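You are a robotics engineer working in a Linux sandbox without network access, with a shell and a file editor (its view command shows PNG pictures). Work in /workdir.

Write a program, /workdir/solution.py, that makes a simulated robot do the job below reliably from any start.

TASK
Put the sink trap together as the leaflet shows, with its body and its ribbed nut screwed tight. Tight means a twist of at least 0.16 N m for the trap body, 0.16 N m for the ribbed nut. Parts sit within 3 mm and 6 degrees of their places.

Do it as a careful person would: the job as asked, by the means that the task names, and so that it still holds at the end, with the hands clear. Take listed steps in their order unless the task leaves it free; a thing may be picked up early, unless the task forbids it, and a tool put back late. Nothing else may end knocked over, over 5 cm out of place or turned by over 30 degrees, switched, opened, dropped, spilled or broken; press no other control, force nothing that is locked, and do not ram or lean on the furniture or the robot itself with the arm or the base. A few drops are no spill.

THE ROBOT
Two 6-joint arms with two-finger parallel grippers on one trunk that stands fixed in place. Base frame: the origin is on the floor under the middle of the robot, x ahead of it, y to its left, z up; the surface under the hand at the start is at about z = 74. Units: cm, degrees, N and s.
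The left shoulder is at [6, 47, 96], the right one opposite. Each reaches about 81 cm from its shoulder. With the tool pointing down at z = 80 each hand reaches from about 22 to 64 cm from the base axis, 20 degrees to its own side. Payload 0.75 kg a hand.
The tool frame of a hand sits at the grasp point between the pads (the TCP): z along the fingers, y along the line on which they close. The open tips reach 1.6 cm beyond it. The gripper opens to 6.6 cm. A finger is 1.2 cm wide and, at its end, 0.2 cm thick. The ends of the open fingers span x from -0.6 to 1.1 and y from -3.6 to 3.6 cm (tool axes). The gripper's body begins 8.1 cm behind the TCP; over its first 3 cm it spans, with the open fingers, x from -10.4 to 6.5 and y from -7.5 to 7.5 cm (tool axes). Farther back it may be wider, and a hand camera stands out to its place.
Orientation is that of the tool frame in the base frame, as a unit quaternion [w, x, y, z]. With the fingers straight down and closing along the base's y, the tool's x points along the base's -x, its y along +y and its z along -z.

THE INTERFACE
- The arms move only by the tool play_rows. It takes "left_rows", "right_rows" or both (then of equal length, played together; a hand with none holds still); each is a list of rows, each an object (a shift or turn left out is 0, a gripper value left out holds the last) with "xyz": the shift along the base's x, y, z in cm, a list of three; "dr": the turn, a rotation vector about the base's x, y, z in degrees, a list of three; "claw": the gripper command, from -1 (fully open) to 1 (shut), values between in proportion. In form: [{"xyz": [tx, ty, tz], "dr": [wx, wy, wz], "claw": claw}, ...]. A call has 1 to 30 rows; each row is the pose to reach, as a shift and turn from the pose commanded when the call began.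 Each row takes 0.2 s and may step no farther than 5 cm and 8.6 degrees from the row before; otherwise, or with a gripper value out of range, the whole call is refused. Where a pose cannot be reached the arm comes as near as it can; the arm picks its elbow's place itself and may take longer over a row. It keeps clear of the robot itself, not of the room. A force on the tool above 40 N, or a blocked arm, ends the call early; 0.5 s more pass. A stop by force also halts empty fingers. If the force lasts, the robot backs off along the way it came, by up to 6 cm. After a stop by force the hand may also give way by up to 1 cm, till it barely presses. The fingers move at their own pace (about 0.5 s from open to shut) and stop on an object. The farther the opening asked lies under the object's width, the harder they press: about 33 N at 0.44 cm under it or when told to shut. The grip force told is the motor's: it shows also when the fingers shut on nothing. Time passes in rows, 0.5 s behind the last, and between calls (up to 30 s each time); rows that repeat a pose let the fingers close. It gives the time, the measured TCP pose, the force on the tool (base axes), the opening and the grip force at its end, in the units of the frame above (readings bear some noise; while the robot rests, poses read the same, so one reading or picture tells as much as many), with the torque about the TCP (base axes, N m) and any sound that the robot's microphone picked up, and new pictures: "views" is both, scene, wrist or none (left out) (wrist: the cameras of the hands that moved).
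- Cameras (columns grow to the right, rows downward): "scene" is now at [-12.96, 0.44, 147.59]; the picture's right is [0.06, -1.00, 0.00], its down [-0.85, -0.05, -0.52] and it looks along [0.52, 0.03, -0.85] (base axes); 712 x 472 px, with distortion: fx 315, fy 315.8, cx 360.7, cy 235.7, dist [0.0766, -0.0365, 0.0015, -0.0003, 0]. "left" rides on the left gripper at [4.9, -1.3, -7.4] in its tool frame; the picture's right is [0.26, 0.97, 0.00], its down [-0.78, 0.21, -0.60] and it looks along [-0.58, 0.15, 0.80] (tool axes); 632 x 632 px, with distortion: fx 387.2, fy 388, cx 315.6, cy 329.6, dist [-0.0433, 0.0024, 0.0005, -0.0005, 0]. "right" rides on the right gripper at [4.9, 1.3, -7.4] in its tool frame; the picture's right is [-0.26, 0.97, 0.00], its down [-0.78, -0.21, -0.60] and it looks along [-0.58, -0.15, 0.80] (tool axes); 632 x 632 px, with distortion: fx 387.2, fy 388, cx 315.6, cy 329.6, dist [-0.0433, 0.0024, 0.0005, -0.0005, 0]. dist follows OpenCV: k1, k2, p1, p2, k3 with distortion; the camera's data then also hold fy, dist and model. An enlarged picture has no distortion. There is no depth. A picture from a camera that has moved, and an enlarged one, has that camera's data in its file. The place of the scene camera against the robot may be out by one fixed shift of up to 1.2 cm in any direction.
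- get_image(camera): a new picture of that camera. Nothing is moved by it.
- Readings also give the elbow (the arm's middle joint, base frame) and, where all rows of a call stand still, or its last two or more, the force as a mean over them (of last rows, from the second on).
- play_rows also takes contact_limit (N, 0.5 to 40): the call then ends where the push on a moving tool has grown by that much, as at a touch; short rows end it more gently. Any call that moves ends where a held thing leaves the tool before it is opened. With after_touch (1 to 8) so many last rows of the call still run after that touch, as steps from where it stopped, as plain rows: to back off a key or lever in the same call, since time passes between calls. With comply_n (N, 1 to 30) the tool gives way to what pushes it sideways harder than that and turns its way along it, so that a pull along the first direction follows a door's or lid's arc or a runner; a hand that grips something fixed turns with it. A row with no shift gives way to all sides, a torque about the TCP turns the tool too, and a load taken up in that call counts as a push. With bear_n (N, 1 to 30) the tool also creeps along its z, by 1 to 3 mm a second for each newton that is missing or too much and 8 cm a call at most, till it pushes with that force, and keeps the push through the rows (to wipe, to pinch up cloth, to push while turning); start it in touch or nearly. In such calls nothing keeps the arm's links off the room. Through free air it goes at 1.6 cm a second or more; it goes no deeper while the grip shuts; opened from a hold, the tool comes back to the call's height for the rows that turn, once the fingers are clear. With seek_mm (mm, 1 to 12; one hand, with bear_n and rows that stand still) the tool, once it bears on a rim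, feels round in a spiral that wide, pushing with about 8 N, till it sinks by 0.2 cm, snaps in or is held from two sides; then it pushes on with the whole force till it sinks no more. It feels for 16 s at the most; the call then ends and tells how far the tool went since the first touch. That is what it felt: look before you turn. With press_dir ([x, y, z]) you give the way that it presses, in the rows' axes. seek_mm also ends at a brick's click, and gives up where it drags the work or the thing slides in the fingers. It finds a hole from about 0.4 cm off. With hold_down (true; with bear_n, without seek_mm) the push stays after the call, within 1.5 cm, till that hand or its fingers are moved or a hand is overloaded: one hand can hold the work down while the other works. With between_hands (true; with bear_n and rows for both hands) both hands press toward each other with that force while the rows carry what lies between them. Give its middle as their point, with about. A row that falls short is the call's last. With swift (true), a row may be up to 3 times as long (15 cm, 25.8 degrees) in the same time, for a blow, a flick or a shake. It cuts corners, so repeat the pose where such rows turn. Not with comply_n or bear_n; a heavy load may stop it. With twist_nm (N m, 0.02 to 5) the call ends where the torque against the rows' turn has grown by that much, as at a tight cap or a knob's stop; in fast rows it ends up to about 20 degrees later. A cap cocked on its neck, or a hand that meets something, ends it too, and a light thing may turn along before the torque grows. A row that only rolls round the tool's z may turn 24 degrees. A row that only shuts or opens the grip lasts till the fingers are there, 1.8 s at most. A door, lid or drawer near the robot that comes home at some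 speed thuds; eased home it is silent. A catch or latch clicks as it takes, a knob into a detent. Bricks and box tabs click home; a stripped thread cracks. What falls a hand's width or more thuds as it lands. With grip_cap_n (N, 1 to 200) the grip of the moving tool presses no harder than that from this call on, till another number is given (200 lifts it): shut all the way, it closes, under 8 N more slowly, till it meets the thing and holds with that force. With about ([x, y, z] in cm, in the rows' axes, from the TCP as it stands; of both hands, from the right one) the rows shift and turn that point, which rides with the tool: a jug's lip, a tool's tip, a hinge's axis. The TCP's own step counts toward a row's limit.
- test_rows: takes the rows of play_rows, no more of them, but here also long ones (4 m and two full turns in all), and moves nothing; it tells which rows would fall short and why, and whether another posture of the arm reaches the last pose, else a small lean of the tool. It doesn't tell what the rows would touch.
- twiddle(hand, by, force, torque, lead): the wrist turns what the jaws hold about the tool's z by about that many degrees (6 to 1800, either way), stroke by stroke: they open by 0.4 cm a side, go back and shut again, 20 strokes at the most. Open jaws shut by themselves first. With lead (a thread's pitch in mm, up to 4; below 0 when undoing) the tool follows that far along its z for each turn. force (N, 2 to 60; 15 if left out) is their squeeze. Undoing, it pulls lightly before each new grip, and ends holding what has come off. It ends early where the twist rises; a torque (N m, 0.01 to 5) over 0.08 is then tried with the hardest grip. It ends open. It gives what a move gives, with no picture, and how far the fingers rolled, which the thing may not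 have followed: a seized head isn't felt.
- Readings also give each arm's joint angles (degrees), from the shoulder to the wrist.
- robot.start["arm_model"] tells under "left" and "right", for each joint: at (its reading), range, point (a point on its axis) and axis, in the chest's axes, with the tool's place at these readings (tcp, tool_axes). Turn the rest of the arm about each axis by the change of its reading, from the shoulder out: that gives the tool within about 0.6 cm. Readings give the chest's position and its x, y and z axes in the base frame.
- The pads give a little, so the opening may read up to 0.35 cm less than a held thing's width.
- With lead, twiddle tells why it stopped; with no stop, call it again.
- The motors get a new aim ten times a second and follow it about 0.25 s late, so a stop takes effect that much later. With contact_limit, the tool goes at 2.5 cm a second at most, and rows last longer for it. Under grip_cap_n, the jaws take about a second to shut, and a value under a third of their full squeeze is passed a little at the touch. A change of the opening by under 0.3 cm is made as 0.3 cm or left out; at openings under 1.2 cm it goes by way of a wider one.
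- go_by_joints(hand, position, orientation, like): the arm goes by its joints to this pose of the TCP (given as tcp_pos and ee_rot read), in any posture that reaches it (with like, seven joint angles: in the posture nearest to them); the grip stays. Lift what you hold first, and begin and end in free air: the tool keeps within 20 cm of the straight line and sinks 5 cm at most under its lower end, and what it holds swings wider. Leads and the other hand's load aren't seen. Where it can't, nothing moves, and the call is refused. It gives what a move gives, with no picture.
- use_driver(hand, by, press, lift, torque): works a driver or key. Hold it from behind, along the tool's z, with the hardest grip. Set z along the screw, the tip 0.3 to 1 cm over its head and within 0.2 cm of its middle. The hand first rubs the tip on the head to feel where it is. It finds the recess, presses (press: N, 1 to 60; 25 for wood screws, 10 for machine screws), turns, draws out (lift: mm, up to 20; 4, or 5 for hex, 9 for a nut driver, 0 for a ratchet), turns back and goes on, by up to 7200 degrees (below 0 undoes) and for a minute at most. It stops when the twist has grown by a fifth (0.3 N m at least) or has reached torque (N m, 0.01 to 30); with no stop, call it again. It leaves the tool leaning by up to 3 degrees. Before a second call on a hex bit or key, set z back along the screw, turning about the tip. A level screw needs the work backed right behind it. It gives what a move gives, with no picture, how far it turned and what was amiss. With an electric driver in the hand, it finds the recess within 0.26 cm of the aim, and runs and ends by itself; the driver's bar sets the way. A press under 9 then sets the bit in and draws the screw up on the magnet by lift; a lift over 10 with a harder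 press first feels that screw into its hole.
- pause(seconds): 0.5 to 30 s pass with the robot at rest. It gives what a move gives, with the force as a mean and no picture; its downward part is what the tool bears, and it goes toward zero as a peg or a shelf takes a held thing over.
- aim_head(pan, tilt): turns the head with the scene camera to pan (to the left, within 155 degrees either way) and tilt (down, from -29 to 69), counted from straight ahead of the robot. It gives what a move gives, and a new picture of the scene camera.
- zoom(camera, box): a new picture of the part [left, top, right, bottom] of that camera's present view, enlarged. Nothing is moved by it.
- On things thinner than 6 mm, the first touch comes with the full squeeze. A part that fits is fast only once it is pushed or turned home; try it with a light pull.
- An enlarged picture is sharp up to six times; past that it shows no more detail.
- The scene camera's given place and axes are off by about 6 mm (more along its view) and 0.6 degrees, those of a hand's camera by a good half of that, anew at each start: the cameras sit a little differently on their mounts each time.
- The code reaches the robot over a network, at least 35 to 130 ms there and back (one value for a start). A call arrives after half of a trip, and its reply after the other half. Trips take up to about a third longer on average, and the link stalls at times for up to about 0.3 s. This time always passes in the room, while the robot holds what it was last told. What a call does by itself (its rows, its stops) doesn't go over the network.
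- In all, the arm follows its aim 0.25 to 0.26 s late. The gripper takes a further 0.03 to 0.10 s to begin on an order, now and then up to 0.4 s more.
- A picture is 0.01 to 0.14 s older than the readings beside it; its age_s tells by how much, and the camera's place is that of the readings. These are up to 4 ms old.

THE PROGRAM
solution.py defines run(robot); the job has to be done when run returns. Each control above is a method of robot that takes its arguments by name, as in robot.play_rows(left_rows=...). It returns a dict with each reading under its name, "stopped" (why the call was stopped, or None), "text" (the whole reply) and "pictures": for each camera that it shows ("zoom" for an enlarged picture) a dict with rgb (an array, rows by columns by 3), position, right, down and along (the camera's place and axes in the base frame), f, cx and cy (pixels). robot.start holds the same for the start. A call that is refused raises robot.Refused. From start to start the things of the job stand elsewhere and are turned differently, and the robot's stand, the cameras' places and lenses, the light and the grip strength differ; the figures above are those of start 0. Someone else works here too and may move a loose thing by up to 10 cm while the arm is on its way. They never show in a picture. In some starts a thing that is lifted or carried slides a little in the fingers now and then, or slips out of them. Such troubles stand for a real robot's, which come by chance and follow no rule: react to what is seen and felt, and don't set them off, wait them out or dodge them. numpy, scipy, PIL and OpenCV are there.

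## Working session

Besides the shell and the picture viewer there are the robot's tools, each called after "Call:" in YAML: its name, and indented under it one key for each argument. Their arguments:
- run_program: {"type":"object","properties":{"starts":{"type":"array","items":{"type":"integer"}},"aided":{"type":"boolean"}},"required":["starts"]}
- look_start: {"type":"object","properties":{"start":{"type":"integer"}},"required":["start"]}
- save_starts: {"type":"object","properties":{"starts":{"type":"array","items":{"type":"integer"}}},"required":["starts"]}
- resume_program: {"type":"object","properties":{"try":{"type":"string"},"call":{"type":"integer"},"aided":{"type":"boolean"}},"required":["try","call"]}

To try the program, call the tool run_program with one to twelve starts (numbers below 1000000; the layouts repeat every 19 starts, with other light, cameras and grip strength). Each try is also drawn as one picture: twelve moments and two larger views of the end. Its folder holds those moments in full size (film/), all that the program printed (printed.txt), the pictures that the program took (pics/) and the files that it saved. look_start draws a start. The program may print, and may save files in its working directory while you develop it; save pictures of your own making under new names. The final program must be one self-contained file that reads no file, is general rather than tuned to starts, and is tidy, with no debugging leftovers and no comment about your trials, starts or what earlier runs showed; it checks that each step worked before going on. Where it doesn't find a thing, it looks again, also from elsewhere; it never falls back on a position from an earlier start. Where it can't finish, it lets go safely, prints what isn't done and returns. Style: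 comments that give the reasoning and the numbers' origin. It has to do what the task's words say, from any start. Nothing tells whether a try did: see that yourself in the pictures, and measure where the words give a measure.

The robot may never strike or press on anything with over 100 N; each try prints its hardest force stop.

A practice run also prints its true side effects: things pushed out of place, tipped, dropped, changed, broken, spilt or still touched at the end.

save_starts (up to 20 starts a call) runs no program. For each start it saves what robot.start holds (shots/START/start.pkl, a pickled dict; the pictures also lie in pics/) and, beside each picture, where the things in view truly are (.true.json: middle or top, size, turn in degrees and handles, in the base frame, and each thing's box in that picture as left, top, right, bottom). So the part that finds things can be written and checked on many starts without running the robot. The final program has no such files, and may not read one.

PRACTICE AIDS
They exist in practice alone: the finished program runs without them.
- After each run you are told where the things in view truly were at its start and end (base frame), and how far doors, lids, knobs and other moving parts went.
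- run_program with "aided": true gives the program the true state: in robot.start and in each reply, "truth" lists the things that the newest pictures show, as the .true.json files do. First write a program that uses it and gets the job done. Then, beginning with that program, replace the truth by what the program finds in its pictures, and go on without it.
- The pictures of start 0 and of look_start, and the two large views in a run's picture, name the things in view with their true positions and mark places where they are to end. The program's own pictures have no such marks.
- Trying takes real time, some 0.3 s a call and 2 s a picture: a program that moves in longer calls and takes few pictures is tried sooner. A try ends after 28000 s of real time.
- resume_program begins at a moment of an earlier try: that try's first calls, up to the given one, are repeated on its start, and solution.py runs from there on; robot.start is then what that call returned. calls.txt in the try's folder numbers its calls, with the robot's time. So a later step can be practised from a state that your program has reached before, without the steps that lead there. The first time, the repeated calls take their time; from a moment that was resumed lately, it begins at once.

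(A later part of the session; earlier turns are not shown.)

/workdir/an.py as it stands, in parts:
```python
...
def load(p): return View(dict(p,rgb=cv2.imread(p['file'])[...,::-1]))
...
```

```bash
cd /workdir && cat off.py t11.py t12.py build.py last.sh dev.py; cat p8.py p9.py p10.py p11.py p13.py; ls runs | tail -30
```

```text
# offline helpers: a fake robot that replays the survey pictures of a run
import pickle,glob,json,sys,time,os
exec(''.join(open(f).read() for f in sorted(glob.glob('/workdir/src/*.py'))))
np.set_printoptions(precision=2,suppress=True,linewidth=200)
def loadpic(f):
    d=json.load(open(f[:-4]+'.json')); d['rgb']=cv2.imread(f)[:,:,::-1].copy(); return d
def truepose(t):
    c=np.array(t['centre'])
    if not t['name'].endswith('body') or t['tilt']<45: return pose([c[0],c[1],t['foot_top_z'][0]])
    A=yaw(t['yaw'])@turn([90,0,0])@yaw(-11)
    return pose(c-A@[1.43,0,4],A)
class Replay:
    class Refused(Exception): pass
    def __init__(s,d):
        s.log=pickle.load(open(d+'/log.pkl','rb')); s.start=dict(s.log[0][2]); s.d=d
        s.start['pictures']={k:loadpic(f'{d}/pics/000_{k}.png') for k in ('left','right','scene')}
        s.scene=sorted(glob.glob(d+'/pics/*_scene.png')); s.zooms=sorted(glob.glob(d+'/pics/*_zoom.png'))[:4]; s.k=0
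        s.truth={}
        for n,k,c in s.log[:12]:
            for t in c.get('truth') or []: s.truth.setdefault(t['name'].split()[-1],t)
        s.last=[c for n,k,c in s.log[:6] if n=='play_rows'][-1]
    def go_by_joints(s,**k): return s.last
    def play_rows(s,**k): return s.last
    def aim_head(s,**k): return {'pictures':{'scene':loadpic(s.scene[1])}}
    def get_image(s,**k): return {'pictures':{'scene':loadpic(s.scene[2])}}
    def zoom(s,**k):
        s.k+=1; return {'pictures':{'zoom':loadpic(s.zooms[(s.k-1)%4])}}
def draw(view,things,name):
    im=cv2.cvtColor(view.rgb,cv2.COLOR_RGB2BGR)
    for t in things:
        for u,v in t.outline(view,things)[1]: cv2.circle(im,(int(u*8),int(v*8)),5,(0,0,255),-1,16,3)
    cv2.imwrite(name,im)
exec(open('off.py').read())
from multiprocessing import Pool
def one(d):
    t0=time.time(); r=Replay(d); W=Hands(r)
    for a in W.arms: a.note(r.last)
    W.find_board(); c=np.array(r.truth['board']['centre']); views=W.tiles(); out=[]
    cand=W.candidates; allf=[]
    def spy(v,p):
        f=list(cand(v,p)); allf.extend(f); return f
    W.candidates=spy; W.search(views)
    e=np.median([p.pose[:3,3]-truepose(r.truth[s.name])[:3,3] for s,p in W.parts.items()],0)
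    for s,p in W.parts.items():
        T=truepose(r.truth[s.name])
        good=lambda P: length((P[:3,3]-T[:3,3]-e)[:2])<1.2 and (P[:3,2]@T[:3,2]>.9) and (s is not BODY or P[:3,0]@T[:3,0]>.9) or (s is PIPE and 0)
        tr=max([f[0] for f in allf if f[1] is p and good(f[2].pose)]+[0]); fa=max([f[0] for f in allf if f[1] is p and not good(f[2].pose)]+[0])
        out.append('%s%s %.0f/%.0f'%('' if p.found and good(p.pose) else '**',s.name[:3],100*tr,100*fa))
    return '%s %.0fs %s %s'%(d[-7:],time.time()-t0,W.board.mean(0)-c[:2],' '.join(out))
with Pool(os.cpu_count()) as p:
    for l in p.map(one,sorted(glob.glob(sys.argv[1] if len(sys.argv)>1 else 'runs/038_*'))): print(l)
exec(open('off.py').read())
ims=[]
for n,s in ((41,NUT),(42,NUT),(41,BASKET),(45,GRID),(45,BODY),(39,GRID),(38,PIPE),(46,BASKET)):
    r=Replay(f'runs/038_start{n}'); W=Hands(r); W.find_board(); views=W.tiles(); T=truepose(r.truth[s.name]); p=W.parts[s]
    fs=sorted(W.candidates(views,p),key=lambda f:-f[0])
    print(n,s.name,T[:3,3],[('%.2f %.2f %.0f'%(f[0],f[2].match,f[2].seen),f[2].pose[:3,3].round(1).tolist(),round(lean(f[2].pose))) for f in fs[:4]])
    v=min(views,key=lambda v:v.off_middle(T[:3,3])); u=v.project(T[:3,3]+2*UP)[0].astype(int)
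    im=v.rgb[...,::-1].copy(); big=cv2.resize(cv2.getRectSubPix(im,(140,140),(float(u[0]),float(u[1]))),None,fx=3,fy=3)
    for q in fs[0][2].outline(v,(),3)[1]: cv2.circle(big,tuple(((q-u+70)*3).astype(int).tolist()),1,(0,0,255),-1)
    ims.append(big)
cv2.imwrite('v/m1.png',np.vstack([np.hstack(ims[:4]),np.hstack(ims[4:])]))
import sys,glob
# python3 build.py [devfile]  -> solution.py
src=''.join(open(f).read() for f in sorted(glob.glob('/workdir/src/*.py')))
for f in sys.argv[1:]: src+='\n\n'+open(f).read()
open('/workdir/solution.py','w').write(src)
compile(src,'solution.py','exec'); print(len(src.split('\n')),'lines')
#!/bin/bash
# last.sh [cols scale] : log of the newest run + montage of its m*.jpg
d=$(ls -d /workdir/runs/* | tail -1); cd $d; echo $d; cut -c1-${W:-190} out.txt | tail -${N:-70}
python3 /workdir/mont.py /workdir/v/m1.png ${1:-5} ${2:-0.5} $(ls m*.jpg | tail -${3:-20})
import pickle,glob,json,sys,time
for f in ['a_geom','b_shapes','c_vision']: exec(open(f'/workdir/src/{f}.py').read())
np.set_printoptions(precision=2,suppress=True,linewidth=200)
from mont import mont
def draw(view,things,others=(),im=None,rot=False):
    im=view.rgb[:,:,::-1].copy() if im is None else im
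    for t in things:
        _,px,n,w=t.outline(view,list(things)+list(others))
        if not len(px): continue
        m=nearest_edges(view,px,n,0.02*view.scale(t.middle)+0.7)[1]
        for p,k in zip(px,m): cv2.circle(im,(int(p[0]*16),int(p[1]*16)),20,(0,255,0) if k>.4 else (0,0,255),-1,cv2.LINE_AA,4)
    return im
def loadpic(f):
    d=json.load(open(f[:-4]+'.json')); d['rgb']=cv2.imread(f)[:,:,::-1].copy(); return d
def probe(robot):
    W,label,_=restore(robot); P=W.parts; part=P[PIPE]; body=P[BODY]; bowl=P[BOWL]; body.fitted=True
    if label=='screwed':
        W.park(W.arms[0]); W.park(W.arms[1])
        arm,grip,part.want=plan(W,part,body.pose@pose(7*UP))
        W.pick(part,arm,grip); LOG('width',arm.width); W.rise(arm,1.5); W.look([arm.camera],[part])
        checkpoint(W,'pipe held')
    arm=part.holder; top=8; support=body
    T=lambda z: aligned(part,support,part.want,z)@inverse(part.local)
    W.go(arm,T(top+2),sinking=True)
    if arm.other.parked: W.observe_from(arm.other,apply(support.pose,top*UP))
    pts=np.r_[corners_of(part,.5),apply(support.pose,[(x,y,top-6) for x in(-3.3,3.3) for y in(-3.3,3.3)])]
    W.look([arm.camera,arm.other.camera],[part,support],pts)
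    for k in range(8):
        arm.follow(arm.run_up(T(top+1.3)),sinking=True)
        pt=part.local[:3,3]; arm.glide(apply(T(top+.25),pt),pt)
        W.look([arm.camera,arm.other.camera],[part,support],pts)
        A=yaw(arm.angles[0]); LOG('before',(part.pose[:3,3]-apply(support.pose,top*UP))@A,'lean',lean(inverse(support.pose)@part.pose))
        pt=part.local[:3,3]; ok=arm.glide(apply(T(top-.6),pt),pt)
        W.look([arm.other.camera],[part,support],pts)
        LOG('after',ok,(part.pose[:3,3]-apply(support.pose,top*UP))@A,tr(W,'pipe'),tr(W,'body'),tr(W,'bowl'))
        if ok: break
        W.belief.loosen(bowl,[.05,.05,0,0,0,0])
    if ok:
        ok=arm.glide(apply(T(top-3.2),pt),pt,within=.1); W.look([arm.other.camera],[part,support],pts)
        LOG('deep',ok,(inverse(support.pose)@part.pose)[:3,3],tr(W,'pipe'),tr(W,'body'),tr(W,'bowl'))
        W.release(arm,support,[.03,.03,.3,1,1,1]); W.look([arm.other.camera],[part,support],pts); LOG(tr(W,'pipe'),part.local[:3,3])
        W.rise(arm,5); W.look([arm.camera,arm.other.camera],[part,support],pts); LOG(tr(W,'pipe'),part.local[:3,3]); part.fitted=True
        checkpoint(W,'pipe')
def probe(robot):
    W,label,_=restore(robot); P=W.parts; part=P[WASHER]; pipe=P[PIPE]; body=P[BODY]
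    if label=='pipe':
        W.park(W.arms[0]); W.park(W.arms[1])
        arm,grip,part.want=plan(W,part,pipe.pose@pose(8.6*UP),slants=(0,10,20),liked=8)
        W.pick(part,arm,grip); LOG('width',arm.width); W.rise(arm,1.5); W.look([arm.camera],[part])
        checkpoint(W,'washer held')
    arm=part.holder
    hook(W,arm,pipe,8.5,1.6,1.64)
    part.local=pose(2.2*UP); W.belief.forget(part,[.05,.05,.1,2,2,2]); W.look([arm.other.camera],[part,pipe]); part.fitted=True
    checkpoint(W,'washer')
def probe(robot):
    W,label,_=restore(robot); P=W.parts; part=P[NUT]; pipe=P[PIPE]; body=P[BODY]
    if label=='washer':
        W.park(W.arms[0]); W.park(W.arms[1])
        arm,grip,part.want=plan(W,part,pipe.pose@pose(8.6*UP))
        W.pick(part,arm,grip); LOG('width',arm.width); W.rise(arm,1.5); W.look([arm.camera],[part])
        checkpoint(W,'nut held')
    arm=part.holder
    thread(W,arm,pipe,8.5-1.92,0.5,('nut','pipe','washer','bowl'))
    W.release(arm,body,[.03,.03,.3,1,1,1]); W.look([arm.other.camera],[part,body]); LOG(tr(W,'nut'),part.local[:3,3])
    W.rise(arm,2); checkpoint(W,'nut on')
    screw(W,arm,part,4.85,('nut','bowl'))
    W.rise(arm,5); W.look([arm.camera,arm.other.camera],[part,body,pipe]); LOG(tr(W,'nut'),part.local[:3,3],tr(W,'pipe'),tr(W,'washer')); part.fitted=True
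    checkpoint(W,'nut')
def probe(robot):
    W,label,_=restore(robot); P=W.parts; pipe=P[PIPE]; body=P[BODY]; socket=P[SOCKET]; grid=P[GRID]
    if label=='grid held':
        part=grid; arm=part.holder
        thread(W,arm,socket,4,2.4,('grid','socket','bowl'))
        W.release(arm,socket,[.03,.03,.3,1,1,1]); W.look([arm.other.camera],[part,socket]); LOG(tr(W,'grid'),part.local[:3,3])
        W.rise(arm,4); W.look([arm.camera,arm.other.camera],[part,socket]); LOG(tr(W,'grid'),part.local[:3,3]); part.fitted=True
        checkpoint(W,'grid'); label='grid'
    if label=='grid':
        W.park(W.arms[0]); W.park(W.arms[1]); part=P[STOPPER]
        arm,grip,part.want=plan(W,part,grid.pose@pose(1.9*UP))
        W.pick(part,arm,grip); LOG('width',arm.width); W.rise(arm,1.5); W.look([arm.camera],[part]); snap(W,arm.camera,corners_of(part))
        checkpoint(W,'stopper held')
        thread(W,arm,grid,1.8,0,('stopper','grid','bowl'))
        W.release(arm,grid,[.03,.03,.3,1,1,1]); W.look([arm.other.camera],[part,grid]); LOG(tr(W,'stopper'),part.local[:3,3])
        W.rise(arm,4); W.look([arm.camera,arm.other.camera],[part,grid]); LOG(tr(W,'stopper'),part.local[:3,3]); part.fitted=True
        W.park(W.arms[0]); W.park(W.arms[1])
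        checkpoint(W,'stopper')
def glide2(self, goal, point=(0,0,0), within=0.03, longest=1.0):
    out=[]
    for _ in range(12):
        here = apply(self.pose, point); miss = goal - here
        if miss[2] > -0.08: break
        outward = heading(self.angles[0]); across = np.cross(UP, outward)
        sideways = miss @ across * (abs(miss @ across) > within)
        step = 0.7 * (miss @ outward) * outward + sideways * across
        step[2] = min(max(miss[2], -np.clip(-0.4 * miss[2], 0.25, longest)), -0.12)
        nudge = across * np.sign(sideways) * self.slack
        step = self.as_read(step)
        self.shift([0.5 * step + nudge, step + nudge, step + nudge, step])
        overshoot = ((apply(self.pose, point) - here) @ across - sideways) * np.sign(sideways)
        self.slack = float(np.clip(self.slack - 0.25 * overshoot, 0.03, 0.25))
        out.append(np.r_[100*(goal-apply(self.pose,point))@yaw(self.angles[0]),100*self.behind(),self.force[2]])
    return out
def steps(self,tool):
    out=[]; start=self.pose
    for h in (1.2,.6,0):
        self.follow(self.straight(pose((h+.7)*UP)@tool,pose(h*UP)@tool,.25),sinking=True)
        out.append(np.r_[100*(apply(tool,PINCH)+h*UP-apply(self.pose,PINCH))@yaw(self.angles[0]),100*self.behind(),self.force[2]])
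    return out
def probe(robot):
    W,label,_=restore(robot); res=[]
    f=lambda o:' '.join('%.0f,%.0f,%.0f(%.0f|%.0f)'%tuple(x) for x in o)
    for arm in W.arms:
      for r,z,slant,dy in ((26,77,0,0),(34,77,10,0),(42,77,25,0),(50,77,0,0),(56,77,25,0),(64,77,35,0),(48,78,45,50),(55,82,25,0),(55,87,0,0),(55,91,25,0),(55,97,0,0),(55,97,25,0),(58,95,10,0),(55,87,60,0)):
        b=-arm.sign*18; p=arm.shoulder*[1,1,0]+r*heading(b)+z*UP
        if r>52: b=-arm.sign*42; p=arm.shoulder*[1,1,0]+r*heading(b)+z*UP
        A=yaw(b+dy*arm.sign)@pitch(-slant)@DOWN; T=pose(p-A@PINCH,A)
        try:
            W.go(arm,pose(2*UP)@T,sinking=True); f0=arm.force[2]; b0=arm.behind()
            LOG(arm.side[0],r,z,slant,arm.sinking(arm.angles)[[1,2,4]],'f0 %.0f b0 %.2f'%(f0,b0)); LOG('   G',f(glide2(arm,p,PINCH)))
            arm.follow(arm.run_up(pose(2*UP)@T),sinking=True); LOG('   F',f(steps(arm,T)))
        except Trouble as e: LOG(r,z,slant,e)
      W.park(arm)
021_start19
022_start19
023_start19
024_start19
025_start19
026_start19
027_start19
028_start19
029_start19
029_start20
029_start21
030_start19
031_start19
032_start19
033_start19
034_start19
035_start19
036_start19
037_start19
038_start38
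038_start39
038_start40
038_start41
038_start42
038_start43
038_start44
038_start45
038_start46
038_start47
039_start19
```

```bash
cd /workdir && ls shots/0 shots/0/pics; python3 - <<'E'
import json,glob,numpy as np
for n in range(19):
    T={}
    for f in glob.glob(f'shots/{n}/pics/*.true.json'):
        d=json.load(open(f))
        for t in (d if isinstance(d,list) else d.get('things',d)): T.setdefault(t['name'].split()[-1],t)
    b=T['board']['centre']
    print(n,'B(%.0f,%.0f)'%(b[0],b[1]),' '.join('%s(%.0f,%.0f%s)'%(k[:3],t['centre'][0],t['centre'][1],(' t%.0f y%.0f'%(t['tilt'],t['yaw']) if t['tilt']>3 else '')) for k,t in sorted(T.items()) if k!='board'))
E
```

```text
shots/0:
pics
start.pkl

shots/0/pics:
000_left.json
000_left.png
000_left.true.json
000_right.json
000_right.png
000_right.true.json
000_scene.json
000_scene.png
000_scene.true.json
0 B(38,-4) bas(37,24) bod(37,8 t90 y-85) bow(42,-4) gri(39,-21) lea(68,5) nut(49,-31) pip(51,3) sea(30,12) soc(50,-5) sto(41,-42) was(30,-18)
1 B(38,2) bas(46,9) bod(49,17 t90 y6) bow(42,2) gri(30,1) lea(68,0) nut(28,-30) pip(51,40) sea(30,16) soc(52,-28) sto(30,-21) was(30,-14)
2 B(43,-8) bas(40,23) bod(56,22 t90 y-147) bow(47,-8) gri(55,-39) lea(71,-17) nut(44,-39) pip(56,-3) sea(34,6) soc(42,-48) sto(35,-15) was(34,-24)
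3 B(43,-8) bas(53,4) bod(38,26 t90 y-127) bow(47,-8) gri(33,-43) lea(73,-3) nut(55,-16) pip(56,28) sea(34,6) soc(35,-6) sto(49,-23) was(34,-24)
4 B(43,2) bas(37,33) bod(56,32 t90 y51) bow(47,2) gri(34,1) lea(72,0) nut(44,-42 t19 y-58) pip(43,10) sea(34,16) soc(52,-26) sto(54,-9) was(34,-14)
5 B(43,-4) bas(40,-6) bod(47,10 t90 y162) bow(47,-4) gri(53,-34) nut(32,-26) pip(52,38) sea(34,12) soc(52,-15) sto(38,-37) was(34,-18)
6 B(43,2) bas(38,34) bod(48,21 t90 y-71) bow(47,2) gri(52,-22) lea(72,9) nut(38,-2) pip(56,39) sea(34,16) soc(50,-37) sto(47,-6) was(34,-14)
7 B(38,2) bas(42,32) bod(51,39 t90 y83) bow(42,2) gri(46,-27) nut(30,-39) pip(31,6) sea(30,16) soc(42,-8) sto(35,-25) was(30,-14)
8 B(48,-8) bas(56,32) bod(51,1 t90 y-22) bow(52,-8) gri(38,-46) nut(38,-13) pip(63,26) sea(40,6) soc(48,-40) sto(38,-29) was(40,-24)
9 B(43,-4) bas(48,5) bod(54,29 t90 y-180) bow(47,-4) gri(35,-8) lea(73,6) nut(32,-28) pip(37,30) sea(34,12) soc(33,-36) sto(57,-33) was(34,-18)
10 B(43,-4) bas(59,24) bod(34,26 t90 y136) bow(47,-4) gri(35,-30) lea(72,-10) nut(34,-5) pip(53,3) sea(34,12) soc(36,-41) sto(49,-11) was(34,-18)
11 B(38,-4) bas(30,19) bod(56,30 t93 y23) bow(42,-4) gri(34,-1) lea(69,-3) nut(35,-31) pip(46,8) sea(30,12) soc(45,-12) sto(41,-22) was(30,-18)
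12 B(43,2) bas(58,33) bod(45,23 t90 y86) bow(47,2) gri(43,-41) nut(48,-31) pip(54,12) sea(34,16) soc(49,-9) sto(36,-21) was(34,-14)
13 B(43,-4) bas(44,20) bod(48,30 t90 y66) bow(47,-4) gri(46,-37) lea(71,-9) nut(39,-9) pip(52,5) sea(34,12) soc(38,-28) sto(56,-30) was(34,-18)
14 B(38,2) bas(40,35) bod(39,23 t90 y-139) bow(42,2) gri(51,8) lea(67,-0) nut(39,-16) pip(42,9) sea(30,16) soc(50,-3) sto(33,-40) was(30,-14)
15 B(43,-8) bas(31,16) bod(54,14 t90 y-36) bow(47,-8) gri(46,-32) lea(71,-3) nut(54,-6) pip(57,26) sea(34,6) soc(55,-20) sto(42,-23) was(34,-24)
16 B(53,2) bas(46,31) bod(56,22 t90 y16) bow(57,2) gri(62,-12) nut(44,-3) pip(68,35) sea(44,16) soc(45,-32) sto(52,-20) was(44,-14)
17 B(38,2) bas(49,38) bod(41,21 t90 y-33) bow(42,2) gri(41,-18) lea(68,9) nut(29,-33) pip(37,36) sea(30,16) soc(29,-7) sto(42,-32) was(30,-14)
18 B(43,-4) bas(39,35) bod(44,22 t90 y13) bow(47,-4) gri(50,-40) lea(73,4) nut(48,-21) pip(39,2) sea(34,12) soc(45,10) sto(37,-35) was(34,-18)
```

View /workdir/start0/pics/000_scene.png

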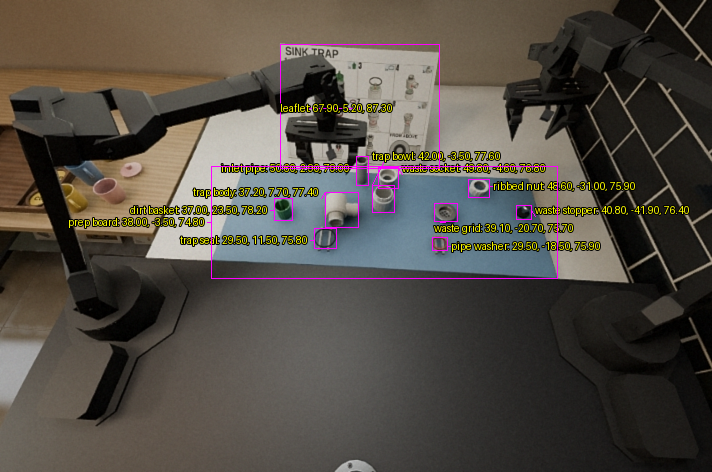

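```bash
cd /workdir && cat p4.py p5.py p6.py p7.py; cut -c1-220 runs/027_start19/out.txt | grep -v '   m ' | tail -45
```

```text
def probe(robot):
    W,label,_=restore(robot); P=W.parts; part=P[SEAL]; bowl=P[BOWL]; bowl.fitted=P[BASKET].fitted=True
    if label=='basket':
        arm,grip,part.want=plan(W,part,bowl.pose@pose(5.7*UP),slants=(0,10,20),liked=8)
        W.pick(part,arm,grip); LOG('width',arm.width); W.rise(arm,1.5); W.look(arm.camera,[part])
        checkpoint(W,'seal held')
    arm=part.holder
    hook(W,arm,bowl,5.6,2.5,2.56)
    part.local=pose(4.2*UP); W.belief.forget(part,[.05,.05,.1,2,2,2]); W.look(arm.other.camera,[part,bowl]); part.fitted=True
    W.park(arm.other); checkpoint(W,'seal')
def probe(robot):
    W,label,_=restore(robot); P=W.parts; part=P[BODY]; bowl=P[BOWL]
    if label=='seal':
        for a in W.arms: W.belief.loosen(a.camera,[.15]*3+[.15]*3); W.belief.loosen(a.offset,.2)
        W.belief.loosen(bowl,[.1,.1,0,0,0,0]); W.belief.loosen(P[SEAL],[.1,.1,.1,0,0,0])
        arm=W.arms[0]; arm.open_to(6.6); W.measure(W.picture(arm.camera),arm.fingers)
        arm,grip,part.want=plan_lying(W,part,bowl.pose@pose(5.2*UP))
        W.pick(part,arm,grip); LOG('width',arm.width); W.rise(arm,1.5); W.look([arm.camera],[part])
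        checkpoint(W,'body held')
    arm=part.holder
    pts=insert(W,arm,bowl,5.6,4.6)
    checkpoint(W,'body on')
    W.release(arm,bowl,[.05,.05,.1,1,1,1]); snap(W,arm.other.camera,pts); LOG(tr(W,'body'))
    arm.follow(arm.straight(arm.pose,arm.pose@pose([0,0,-4]))); W.look([arm.camera,arm.other.camera],[part,bowl],pts); LOG(tr(W,'body'),part.local[:3,3])
    checkpoint(W,'body loose')
def press(arm,force):
    J=arm.jacobian(arm.angles,arm.pose[:3,3])
    return -force*np.degrees(J[2])/100*np.array([0,1/4.6,1/4.0,0,0,0])
def probe(robot):
    W,label,_=restore(robot); P=W.parts; part=P[BODY]; bowl=P[BOWL]; arm=W.arms[0]
    for a in W.arms: a.settle()
    W.pts=apply(bowl.pose,[(x,y,z) for x in(-4,4) for y in(-4,4) for z in(0,15)]); N=('body','bowl')
    for stroke in range(6):
        W.rise(arm,2.6)
        T=over(W,arm,part,-150); arm.follow(arm.by_joints(arm.angles,arm.solve(pose(2.6*UP)@T)))
        W.belief.loosen(bowl,[.15,.15,0,0,0,0])
        W.look([arm.camera,arm.other.camera],[part,bowl],W.pts)
        T=over(W,arm,part,-150); arm.follow(arm.run_up(pose(2*UP)@T),sinking=True); W.lower(arm,T,[0,0,PINCH[2]])
        arm.open_to(0); s2(W,arm,*N)
        if abs(arm.width-3.9)>.2: break
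        dq=press(arm,18); LOG(dq); arm.send([arm.command+dq]*2); s2(W,arm,*N); q0=arm.read[5]
        for k in range(3):
            ok=arm.send([arm.command+[0,0,0,0,0,100]+.083*arm.sinking(arm.angles)]*2,twist_nm=.25); W.picture(arm.other.camera,W.pts) if 0 else None; s2(W,arm,*N)
            if not ok: LOG(arm.reply['text'][-300:]); break
        snap(W,arm.other.camera,W.pts)
        if ok: arm.send([arm.command-dq]*2); s2(W,arm,*N)
        arm.open_to(5.5); s2(W,arm,*N)
        turned=arm.read[5]-q0; part.local=part.local@pose(-turned/360*.3*UP,yaw(-turned)); W.belief.loosen(part,[0.02,0.02,.1,.3,.3,8])
        W.belief.loosen(bowl,[.2,.2,0,0,0,0])
        if not ok: break
    W.rise(arm,3); W.look([arm.camera,arm.other.camera],[part,bowl],W.pts); LOG(part.local[:3,3]); checkpoint(W,'screwed')
def probe(robot):
    W=Hands(robot); rng=np.random.default_rng(1); out=[]
    for arm in W.arms:
        r=robot.start; s=arm.side
        arm.call(robot.go_by_joints,hand=s,position=r[s+'_tcp_pos'],orientation=r[s+'_ee_rot']); before=arm.command.copy(); LOG('gbj',arm.read-before,arm.reply['time_s'])
    for arm in W.arms:
        for k in range(14):
            while True:
                T=pose([rng.uniform(28,50),arm.sign*rng.uniform(8,45),rng.uniform(93,104)],yaw(rng.uniform(-120,120))@pitch(-rng.uniform(0,45))@DOWN); q=arm.solve(T)
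                if arm.freedom(q)>8 and abs(q[3])<70: break
            res=[]
            arm.send(arm.by_joints(arm.command,q-2*FRICTION-1))
            for sg in (1,-1):
                if sg<0: arm.send(list(np.linspace(q,q+2*FRICTION+1.5,4)))
                arm.send(list(np.linspace(arm.command,q,5))+[q]); res.append(arm.command-arm.read)
            out.append((arm.side,q,*res)); LOG(arm.side,q.round(0),'mid',(res[0]+res[1])/2,'half',(res[0]-res[1])/2,arm.stopped or '')
        arm.send(arm.by_joints(arm.command,arm.solve(pose([30,36*arm.sign,105],DOWN))))
    pickle.dump(out,open('droop.pkl','wb'))
  q5 98.1 p [33.78 -0.73 88.24] F [ 4.7 -7.3 22.5] tau [  0.31 -13.07  -8.41   0.24  -1.44  -0.09] lag [ 0.54  0.68  6.74 -1.99 -5.9   1.02] 3.92  (115.0, 0, 79.8, '') (-67.0, 0, 74.8, [33.6, -0.7])
  q5 147.6 p [33.73 -0.78 88.11] F [ 5.6 -9.8 22.5] tau [  0.01 -13.14  -9.07   0.01  -1.96  -0.03] lag [ 0.6   2.41  3.38 -1.97 -2.61  1.54] 3.88  (67.0, 0, 79.8, '') (-67.0, 0, 74.8, [33.6, -0.7])
  q5 147.9 p [33.77 -0.88 88.19] F [-8.3 15.4 -0.3] tau [ 0.3   1.23  3.92  0.04  3.22 -0.03] lag [ 0.59 -0.    2.65 -1.89 -2.92  1.2 ] 3.88  (67.0, 0, 79.9, '') (-67.0, 0, 74.8, [33.6, -0.8])
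  q5 147.9 p [33.75 -0.91 88.18] F [ 0.32 -0.83 -0.05] tau [-0.05 -0.11 -0.26  0.01 -0.24 -0.03] lag [ 0.59 -0.01  2.66 -1.81 -2.88  1.19] 5.48  (67.0, 0, 79.8, '') (-67.0, 0, 74.8, [33.6, -0.8])
== checkpoint stroke1 t 365.6 n 215
   glide 227 False -11,-11,-218(0|2) 8,5,-107(42|4) -7,5,-106(42|3) 1,-1,-64(34|2) 6,-1,-31(51|4) END -4,-1,-23 slack 0.13
  q5 -150.7 p [33.72 -0.76 88.05] F [-2.72  4.88  2.91] tau [ 0.08 -1.17  0.52 -0.05  1.11 -0.03] lag [ 0.09  1.84 -0.24 -0.13 -0.15  0.12] 3.9  (67.0, 0, 79.8, '') (-67.0, 0, 74.8, [33.6, -0.8])
[ 0.    2.16  1.33 -0.    0.   -0.  ]
  q5 -150.7 p [33.7  -0.71 88.02] F [ 3.6 -6.6 23.4] tau [ -0.1  -13.56  -8.9   -0.    -1.6    0.  ] lag [ 0.07  4.27  0.53 -0.1   0.29  0.11] 3.9  (67.0, 0, 79.8, '') (-67.0, 0, 74.8, [33.6, -0.8])
  q5 -100.5 p [33.66 -0.62 87.95] F [-2.   1.8 18.9] tau [ -0.42 -10.57  -5.31  -0.09   0.16  -0.03] lag [-0.5   3.88  1.17  1.47 -0.65 -0.11] 3.9  (17.0, 0, 79.8, '') (-68.0, 0, 74.8, [33.6, -0.7])
  q5 -49.9 p [33.62 -0.57 87.9 ] F [-4.7  8.9 16.7] tau [ 0.27 -8.75 -2.78  0.16  1.76 -0.05] lag [-0.78  2.25  4.18  2.24 -3.86 -0.72] 3.9  (-33.0, 0, 79.7, '') (-69.0, 0, 74.8, [33.6, -0.7])
  q5 -0.7 p [33.63 -0.48 87.79] F [-5.   9.  16.9] tau [ 0.16 -8.77 -2.71  0.14  1.97 -0.06] lag [-0.44  0.44  7.41  1.16 -7.19  0.11] 3.9  (-83.0, 0, 79.7, '') (-70.0, 0, 74.8, [33.5, -0.6])
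  q5 48.8 p [33.64 -0.48 87.68] F [  6.9 -13.   23.4] tau [ -0.19 -14.03 -10.03   0.14  -2.55  -0.12] lag [ 0.24  0.1   7.92 -0.75 -7.62  0.62] 3.94  (-134.0, 0, 79.6, '') (-72.0, 0, 74.8, [33.5, -0.6])
  q5 98.2 p [33.65 -0.54 87.58] F [ 4.4 -6.8 23.7] tau [  0.29 -13.76  -8.77   0.29  -1.4   -0.07] lag [ 0.72  1.03  6.06 -2.01 -5.67  1.25] 3.94  (176.0, 0, 79.6, '') (-72.0, 0, 74.8, [33.5, -0.5])
  q5 147.9 p [33.56 -0.57 87.48] F [  5.3 -10.9  23.4] tau [ -0.4  -13.64  -9.58  -0.15  -2.07  -0.06] lag [ 0.84  2.94  2.4  -2.09 -2.06  1.49] 3.92  (125.0, 0, 79.6, '') (-73.0, 0, 74.8, [33.4, -0.5])
  q5 148.4 p [33.59 -0.6  87.51] F [-8.6 14.3 -0.4] tau [-0.21  1.44  4.07 -0.09  3.15  0.04] lag [ 0.81  0.77  1.15 -2.04 -2.04  1.03] 3.92  (125.0, 0, 79.6, '') (-73.0, 0, 74.8, [33.5, -0.6])
  q5 148.4 p [33.58 -0.62 87.55] F [-1.21  1.6  -0.19] tau [-0.13  0.16  0.44  0.02  0.29 -0.01] lag [ 0.76  0.8   1.17 -1.85 -2.05  0.99] 5.52  (125.0, 0, 79.6, '') (-73.0, 0, 74.8, [33.5, -0.6])
== checkpoint stroke2 t 412.4 n 239
   glide 251 True -2,-23,-233(8|3) 5,13,-148(14|3) 0,-3,-95(16|4) -4,-1,-58(2|4) 7,-0,-20(2|3) END 4,-2,1 slack 0.09
  q5 -151.1 p [33.58 -0.52 87.61] F [-2.5   4.24  3.29] tau [-0.02 -1.71 -0.03  0.12  0.67 -0.  ] lag [-0.02  1.56 -0.36  0.03  0.09  0.3 ] 3.84  (125.0, 0, 79.6, '') (-73.0, 0, 74.8, [33.5, -0.6])
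[ 0.    2.15  1.33 -0.    0.    0.  ]
  q5 -151.1 p [33.55 -0.46 87.56] F [ 3.1 -6.1 22.3] tau [ -0.21 -13.04  -8.58  -0.02  -1.63   0.01] lag [-0.03  3.84  0.62  0.03  0.28  0.3 ] 3.84  (125.0, 0, 79.6, '') (-73.0, 0, 74.8, [33.5, -0.6])
  q5 -100.4 p [33.49 -0.38 87.51] F [-0.7  0.7 19.1] tau [ -0.14 -10.7   -5.7   -0.03  -0.12   0.01] lag [-0.54  3.68  0.89  1.48 -0.28 -0.38] 3.84  (75.0, 0, 79.5, '') (-73.0, 0, 74.8, [33.4, -0.5])
  q5 -50.4 p [33.44 -0.29 87.42] F [-3.7  7.1 16.9] tau [ 0.27 -8.98 -3.3  -0.04  1.3  -0.07] lag [-0.78  2.16  3.62  2.12 -3.38 -0.38] 3.84  (25.0, 0, 79.5, '') (-74.0, 0, 74.8, [33.4, -0.5])
  q5 -0.8 p [33.38 -0.16 87.36] F [-3.8  7.1 14.9] tau [ 0.22 -7.84 -2.67  0.1   1.39 -0.08] lag [-0.37  0.85  5.99  0.95 -6.15 -0.06] 3.84  (-25.0, 1, 79.4, '') (-76.0, 1, 74.8, [33.3, -0.4])
  q5 48.2 p [33.44 -0.2  87.25] F [-1.8  2.4 18.4] tau [ -0.12 -10.03  -4.72   0.24   0.61  -0.09] lag [ 0.28  0.29  6.89 -0.92 -6.83  0.94] 3.86  (-75.0, 1, 79.4, '') (-78.0, 1, 74.8, [33.2, -0.3])
  q5 97.2 p [33.85  0.01 87.08] F [ 0.4  4.7 16.6] tau [ 1.67 -9.3  -4.35  0.57  0.38 -0.19] lag [ 0.25  1.36  4.66 -2.19 -4.5   2.03] 3.88  (-123.0, 0, 79.4, '') (-97.0, 0, 74.8, [33.7, 0.0])
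  q5 146.4 p [33.67 -0.25 87.  ] F [ 0.9 -1.2 16.5] tau [ 0.42 -9.59 -5.61  0.   -0.66 -0.33] lag [ 0.4   2.86  1.81 -1.76 -1.2   2.74] 3.86  (-172.0, 0, 79.4, '') (-145.0, 0, 74.8, [33.6, -0.3])
  q5 148.1 p [33.64 -0.26 87.02] F [-1.1  1.2  1.1] tau [-0.15 -0.31  0.23 -0.07  0.47 -0.03] lag [ 0.44  0.58  0.77 -1.78 -1.53  1.12] 3.86  (-174.0, 0, 79.4, '') (-147.0, 0, 74.8, [33.5, -0.3])
  q5 148.2 p [33.66 -0.32 87.05] F [-5.84 10.53 -0.62] tau [0.11 1.15 2.99 0.01 2.15 0.01] lag [ 0.45  0.51  0.96 -1.78 -1.56  1.02] 5.46  (-174.0, 0, 79.4, '') (-147.0, 0, 74.8, [33.5, -0.3])
== checkpoint stroke3 t 459.6 n 263
   glide 275 False 12,10,-215(45|2) -9,-5,-174(39|3) -2,-4,-99(31|4) 5,0,-51(37|2) 6,1,-32(48|3) END -6,2,-18 slack 0.09
  q5 -150.5 p [33.6  -0.28 87.63] F [-2.47  4.15  2.73] tau [-0.05 -1.14  0.38 -0.07  0.91  0.02] lag [-0.    1.83  0.14 -0.04 -0.22 -0.12] 3.86  (-174.0, 0, 79.4, '') (-147.0, 0, 74.8, [33.5, -0.3])
[ 0.    2.14  1.33 -0.    0.   -0.  ]
  q5 -150.5 p [33.55 -0.21 87.61] F [ 3.1 -5.  21.5] tau [  0.06 -12.32  -8.     0.03  -1.32   0.03] lag [-0.02  4.53  0.38  0.04  0.72 -0.19] 3.86  (-174.0, 0, 79.4, '') (-147.0, 0, 74.8, [33.5, -0.3])
  q5 -133.6 p [33.38 -0.14 87.41] F [ 5.6 -9.7  4. ] tau [-0.07 -2.71 -3.68 -0.04 -1.82  0.06] lag [0. 0. 0. 0. 0. 0.] 3.84 stopped in row 4 (le (175.0, 0, 79.4, '') (-157.0, 0, 74.8, [33.3, -0.2])
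ints allow a turn about the tool's z of: [310.0, -40.0]
chest position: [0.0, -0.01, 96.0]
chest axes: [[1.0, 0.0, 0.0001], [0.0, 1.0, 0.0], [-0.0001, 0.0, 1.0]]
head pan, tilt: [-0.1, 50.1]
stopped in row 4 (left hand): the torque grew by the amount asked; the commanded pose is now the measured one
  q5 -133.8 p [33.4  -0.18 87.36] F [ 4.83 -7.73  2.49] tau [ 0.19 -1.84 -2.82 -0.01 -1.53 -0.03] lag [ 0.02  0.05 -0.19 -0.05  0.35  0.27] 5.54  (176.0, 0, 79.4, '') (-157.0, 0, 74.8, [33.3, -0.2])
== checkpoint stroke4 t 493.3 n 281
[ 0.   -0.04  4.61]
== checkpoint screwed t 496.9 n 285
```

```bash
cd /workdir && for r in 024 031 034 035; do echo == $r; cut -c1-200 runs/${r}_start19/out.txt | grep -v '   m ' | tail -22; done; ls runs/035_start19 | head -30; grep -h "sound\|click\|crack\|thud" -r runs/*/calls.txt | head
```

```text
== 024
   glide 171 True 11,4,-140(9|4) 6,3,-93(0|2) 1,-11,-35(14|3) -4,8,-24(6|3) END -0,6,8 slack 0.11
  q [ -59.99   47.14   49.86    0.37   83.56 -100.79] p [34.03 -1.04 88.29] F [ 1.7 -3.   3.1] T [0.22 0.18 0.03] 5.54 None 
      ('body', [34.7, -2.2, 84.3], 0, -55.0, [80.3, 88.3]) ('bowl', [33.9, -1.1, 77.6], 0, -58.0, [74.8, 80.4])
== checkpoint at neck t 290.0 n 173
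head pan, tilt: [-0.1, 50.1]
stopped: the force on the tool changed by as much as was asked; the commanded pose is now the measured one
fingers rolled: 284.0
strokes: 4 {'stopped': 'the force on the tool changed by as much as was asked; the commanded pose is now the measured one', 'time_s': 349.1, 'chest position': [0.01, -0.01, 96.0], 'chest axes': [[1.0,
  q [-59.85  48.5   41.16   0.92  92.07 173.35] p [34.41 -1.03 91.51] F [ 1.8 -3.  -0.1] T [-0.07 -0.03 -0.05] 6.58 the force on the tool changed by as much as was asked; the commanded pose is now the
      ('body', [36.0, -0.7, 84.2], 0, 23.0, [80.2, 88.2]) ('bowl', [34.7, -1.3, 77.6], 0, -165.0, [74.8, 80.4])
head pan, tilt: [-0.1, 50.1]
fingers rolled: 0.0
strokes: 0
stopped: the jaws are shut, and hold nothing {'stopped': 'the jaws are shut, and hold nothing', 'time_s': 351.5, 'chest position': [0.01, -0.01, 96.0], 'chest axes': [[1.0, 0.0, 0.0], [0.0, 1.0, 0.0],
  q [-59.86  48.49  41.1    0.93  92.11 173.8 ] p [34.41 -1.04 91.55] F [-4.15  7.05 -2.81] T [-0.26 -0.1   0.01] 0.0 the jaws are shut, and hold nothing 
      ('body', [36.0, -0.7, 84.2], 0, 23.0, [80.2, 88.2]) ('bowl', [34.7, -1.3, 77.6], 0, -165.0, [74.8, 80.4])
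head pan, tilt: [-0.1, 50.1]
fingers rolled: 0.0
strokes: 0
stopped: the jaws are shut, and hold nothing {'stopped': 'the jaws are shut, and hold nothing', 'time_s': 353.6, 'chest position': [0.01, -0.01, 96.0], 'chest axes': [[1.0, 0.0, 0.0], [0.0, 1.0, 0.0],
  q [-59.88  48.48  41.04   0.95  92.14 173.84] p [34.4  -1.06 91.59] F [-3.08  5.29 -2.42] T [-0.22 -0.04  0.01] 0.0 the jaws are shut, and hold nothing 
      ('body', [36.0, -0.7, 84.2], 0, 23.0, [80.2, 88.2]) ('bowl', [34.7, -1.3, 77.6], 0, -165.0, [74.8, 80.4])
== 031
== 034
plan washer 4.323803603357179 right (10, 270, 60, -1)
   glide 312 True -12,-4,-147(3|4) -8,1,-91(3|4) 7,3,-56(-8|4) 23,3,-22(-12|4) END 25,3,9 slack 0.09
width 0.3
== checkpoint washer held t 550.0 n 316
   glide 325 True -6,-7,-118(-13|4) 1,-7,-60(-7|4) -2,-8,-32(-16|7) END 0,-0,8 slack 0.09
hooked: far edge along 0.0722520867535339 side -0.011073213436663766 z -0.15229401743592064 lean 8.182278680912725 ('washer', [33.9, -0.9, 94.0], 8, 60.0, [93.4, 94.6]) ('pipe', [34.1, -1.0, 89.5], 2,
('washer', [33.9, -0.9, 87.7], 0, 60.0, [87.4, 88.0]) ('pipe', [33.9, -0.9, 89.4], 0, 27.0, [85.2, 93.7])
== checkpoint washer t 580.6 n 337
== 035
  q5 -151.9 p [33.57 -1.24 88.9 ] Fz 4.91 tz 0.0 lag [-0.03 -0.37 -0.24  0.02 -0.11  0.08] 4.88  (97.0, 0, 86.6, '') (-73.0, 0, 74.8, [33.7, -1.0])
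  q5 -152.0 p [33.55 -1.24 88.83] Fz 24.1 tz 0.05 lag [-0.02  1.94  0.54 -0.08  0.5   0.17] 4.88  (97.0, 0, 86.6, '') (-73.0, 0, 74.8, [33.7, -1.0])
  q5 -52.4 p [33.57 -1.26 88.68] Fz 15.1 tz 0.03 lag [-0.04  1.9   0.49  0.06  0.56  0.52] 4.88  (-2.0, 0, 86.5, '') (-74.0, 0, 74.8, [33.7, -1.1])
  q5 47.9 p [33.59 -1.37 88.58] Fz 16.3 tz 0.05 lag [ 0.08  1.73  0.76 -0.03  0.02  0.3 ] 4.88  (-102.0, 0, 86.4, '') (-75.0, 0, 74.8, [33.6, -1.2])
  q5 147.5 p [33.56 -1.44 88.41] Fz 17.7 tz 0.08 lag [ 0.1   1.82  0.44 -0.06  0.19  0.64] 4.88  (158.0, 0, 86.3, '') (-76.0, 0, 74.8, [33.6, -1.2])
  q5 148.2 p [33.54 -1.37 88.45] Fz 1.98 tz 0.03 lag [ 0.03 -0.45 -0.5  -0.   -0.12 -0.05] 6.48  (157.0, 0, 86.4, '') (-76.0, 0, 74.8, [33.6, -1.2])
height [-0.01  0.03  6.95]
   glide 448 True -5,-5,-193(-5|3) 2,11,-113(6|4) -1,5,-75(-7|4) 7,0,-36(-31|2) END 8,2,17 slack 0.06
  q5 -152.0 p [33.53 -1.39 88.67] Fz 1.29 tz -0.02 lag [ 0.12 -0.56 -0.14 -0.03 -0.21  0.28] 4.86  (157.0, 0, 86.4, '') (-76.0, 0, 74.8, [33.6, -1.2])
  q5 -152.0 p [33.53 -1.39 88.58] Fz 24.2 tz 0.08 lag [0.09 1.57 0.92 0.05 0.13 0.27] 4.86  (157.0, 0, 86.3, '') (-76.0, 0, 74.8, [33.6, -1.2])
  q5 -51.9 p [33.5  -1.39 88.42] Fz 19.1 tz 0.05 lag [-0.    1.62  0.7   0.23  0.37  0.2 ] 4.84  (56.0, 0, 86.3, '') (-77.0, 0, 74.8, [33.6, -1.2])
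  q5 47.6 p [33.26 -1.41 88.33] Fz 17.2 tz 0.12 lag [-0.1   1.66  0.6  -0.07  0.07  0.69] 4.82  (-43.0, 0, 86.2, '') (-88.0, 0, 74.8, [33.3, -1.3])
  q5 147.1 p [33.4  -1.35 88.26] Fz 18.2 tz 0.27 lag [-0.05  1.58  0.77  0.03  0.22  1.18] 4.82  (-143.0, 0, 86.2, '') (174.0, 0, 74.8, [33.4, -1.1])
  q5 148.3 p [33.39 -1.3  88.28] Fz 2.82 tz 0.04 lag [-0.05 -0.78 -0.03 -0.06 -0.28  0.05] 6.53  (-144.0, 0, 86.2, '') (173.0, 0, 74.8, [33.4, -1.1])
height [-0.02  0.03  6.8 ]
   glide 467 True -6,0,-196(-0|4) -3,-2,-118(1|4) -8,-1,-72(-32|2) 19,1,-11(-29|1) END 23,0,20 slack 0.06
  q5 -151.7 p [33.22 -1.51 88.49] Fz 2.8 tz -0.02 lag [ 0.02 -0.26 -0.64 -0.05 -0.09 -0.07] 4.84  (-144.0, 1, 86.2, '') (173.0, 1, 74.8, [33.4, -1.2])
  q5 -151.7 p [33.17 -1.45 88.4 ] Fz 23.8 tz 0.04 lag [-0.08  1.82  0.5  -0.    0.24 -0.16] 4.84  (-144.0, 0, 86.2, '') (173.0, 0, 74.8, [33.4, -1.1])
  q5 -148.4 p [33.25 -1.51 88.41] Fz -2.2 tz -0.04 lag [ 0.01 -1.58 -0.32  0.04 -0.06  0.11] 4.82 stopped in row 3 (ri (-146.0, 0, 86.2, '') (171.0, 0, 74.8, [33.5, -1.2])
  q5 -148.4 p [33.26 -1.49 88.44] Fz -2.36 tz -0.04 lag [ 0.01 -1.57 -0.28  0.04 -0.06  0.11] 6.53  (-146.0, 0, 86.2, '') (171.0, 0, 74.8, [33.5, -1.2])
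('nut', [33.5, -1.2, 87.3], 0, -146.0, [86.2, 88.4]) [0.03 0.05 6.84] ('pipe', [33.5, -1.2, 89.4], 0, -98.0, [85.2, 93.7]) ('washer', [33.5, -1.2, 87.7], 0, -61.0, [87.4, 88.0])
== checkpoint nut t 850.6 n 478
calls.txt
film
film.png
log.pkl
m345.jpg
m347.jpg
m355.jpg
m361.jpg
m367.jpg
m371.jpg
m377.jpg
m379.jpg
m385.jpg
m396.jpg
m404.jpg
m415.jpg
m423.jpg
m435.jpg
m443.jpg
m454.jpg
m462.jpg
m472.jpg
m477.jpg
out.txt
pics
printed.txt
solution.py
state_613.70_30.05_36.04.pkl
state_650.30_20.15_8.31.pkl
state_850.60_20.16_8.29.pklcut: runs/031_start19/out.txt: No such file or directory
```

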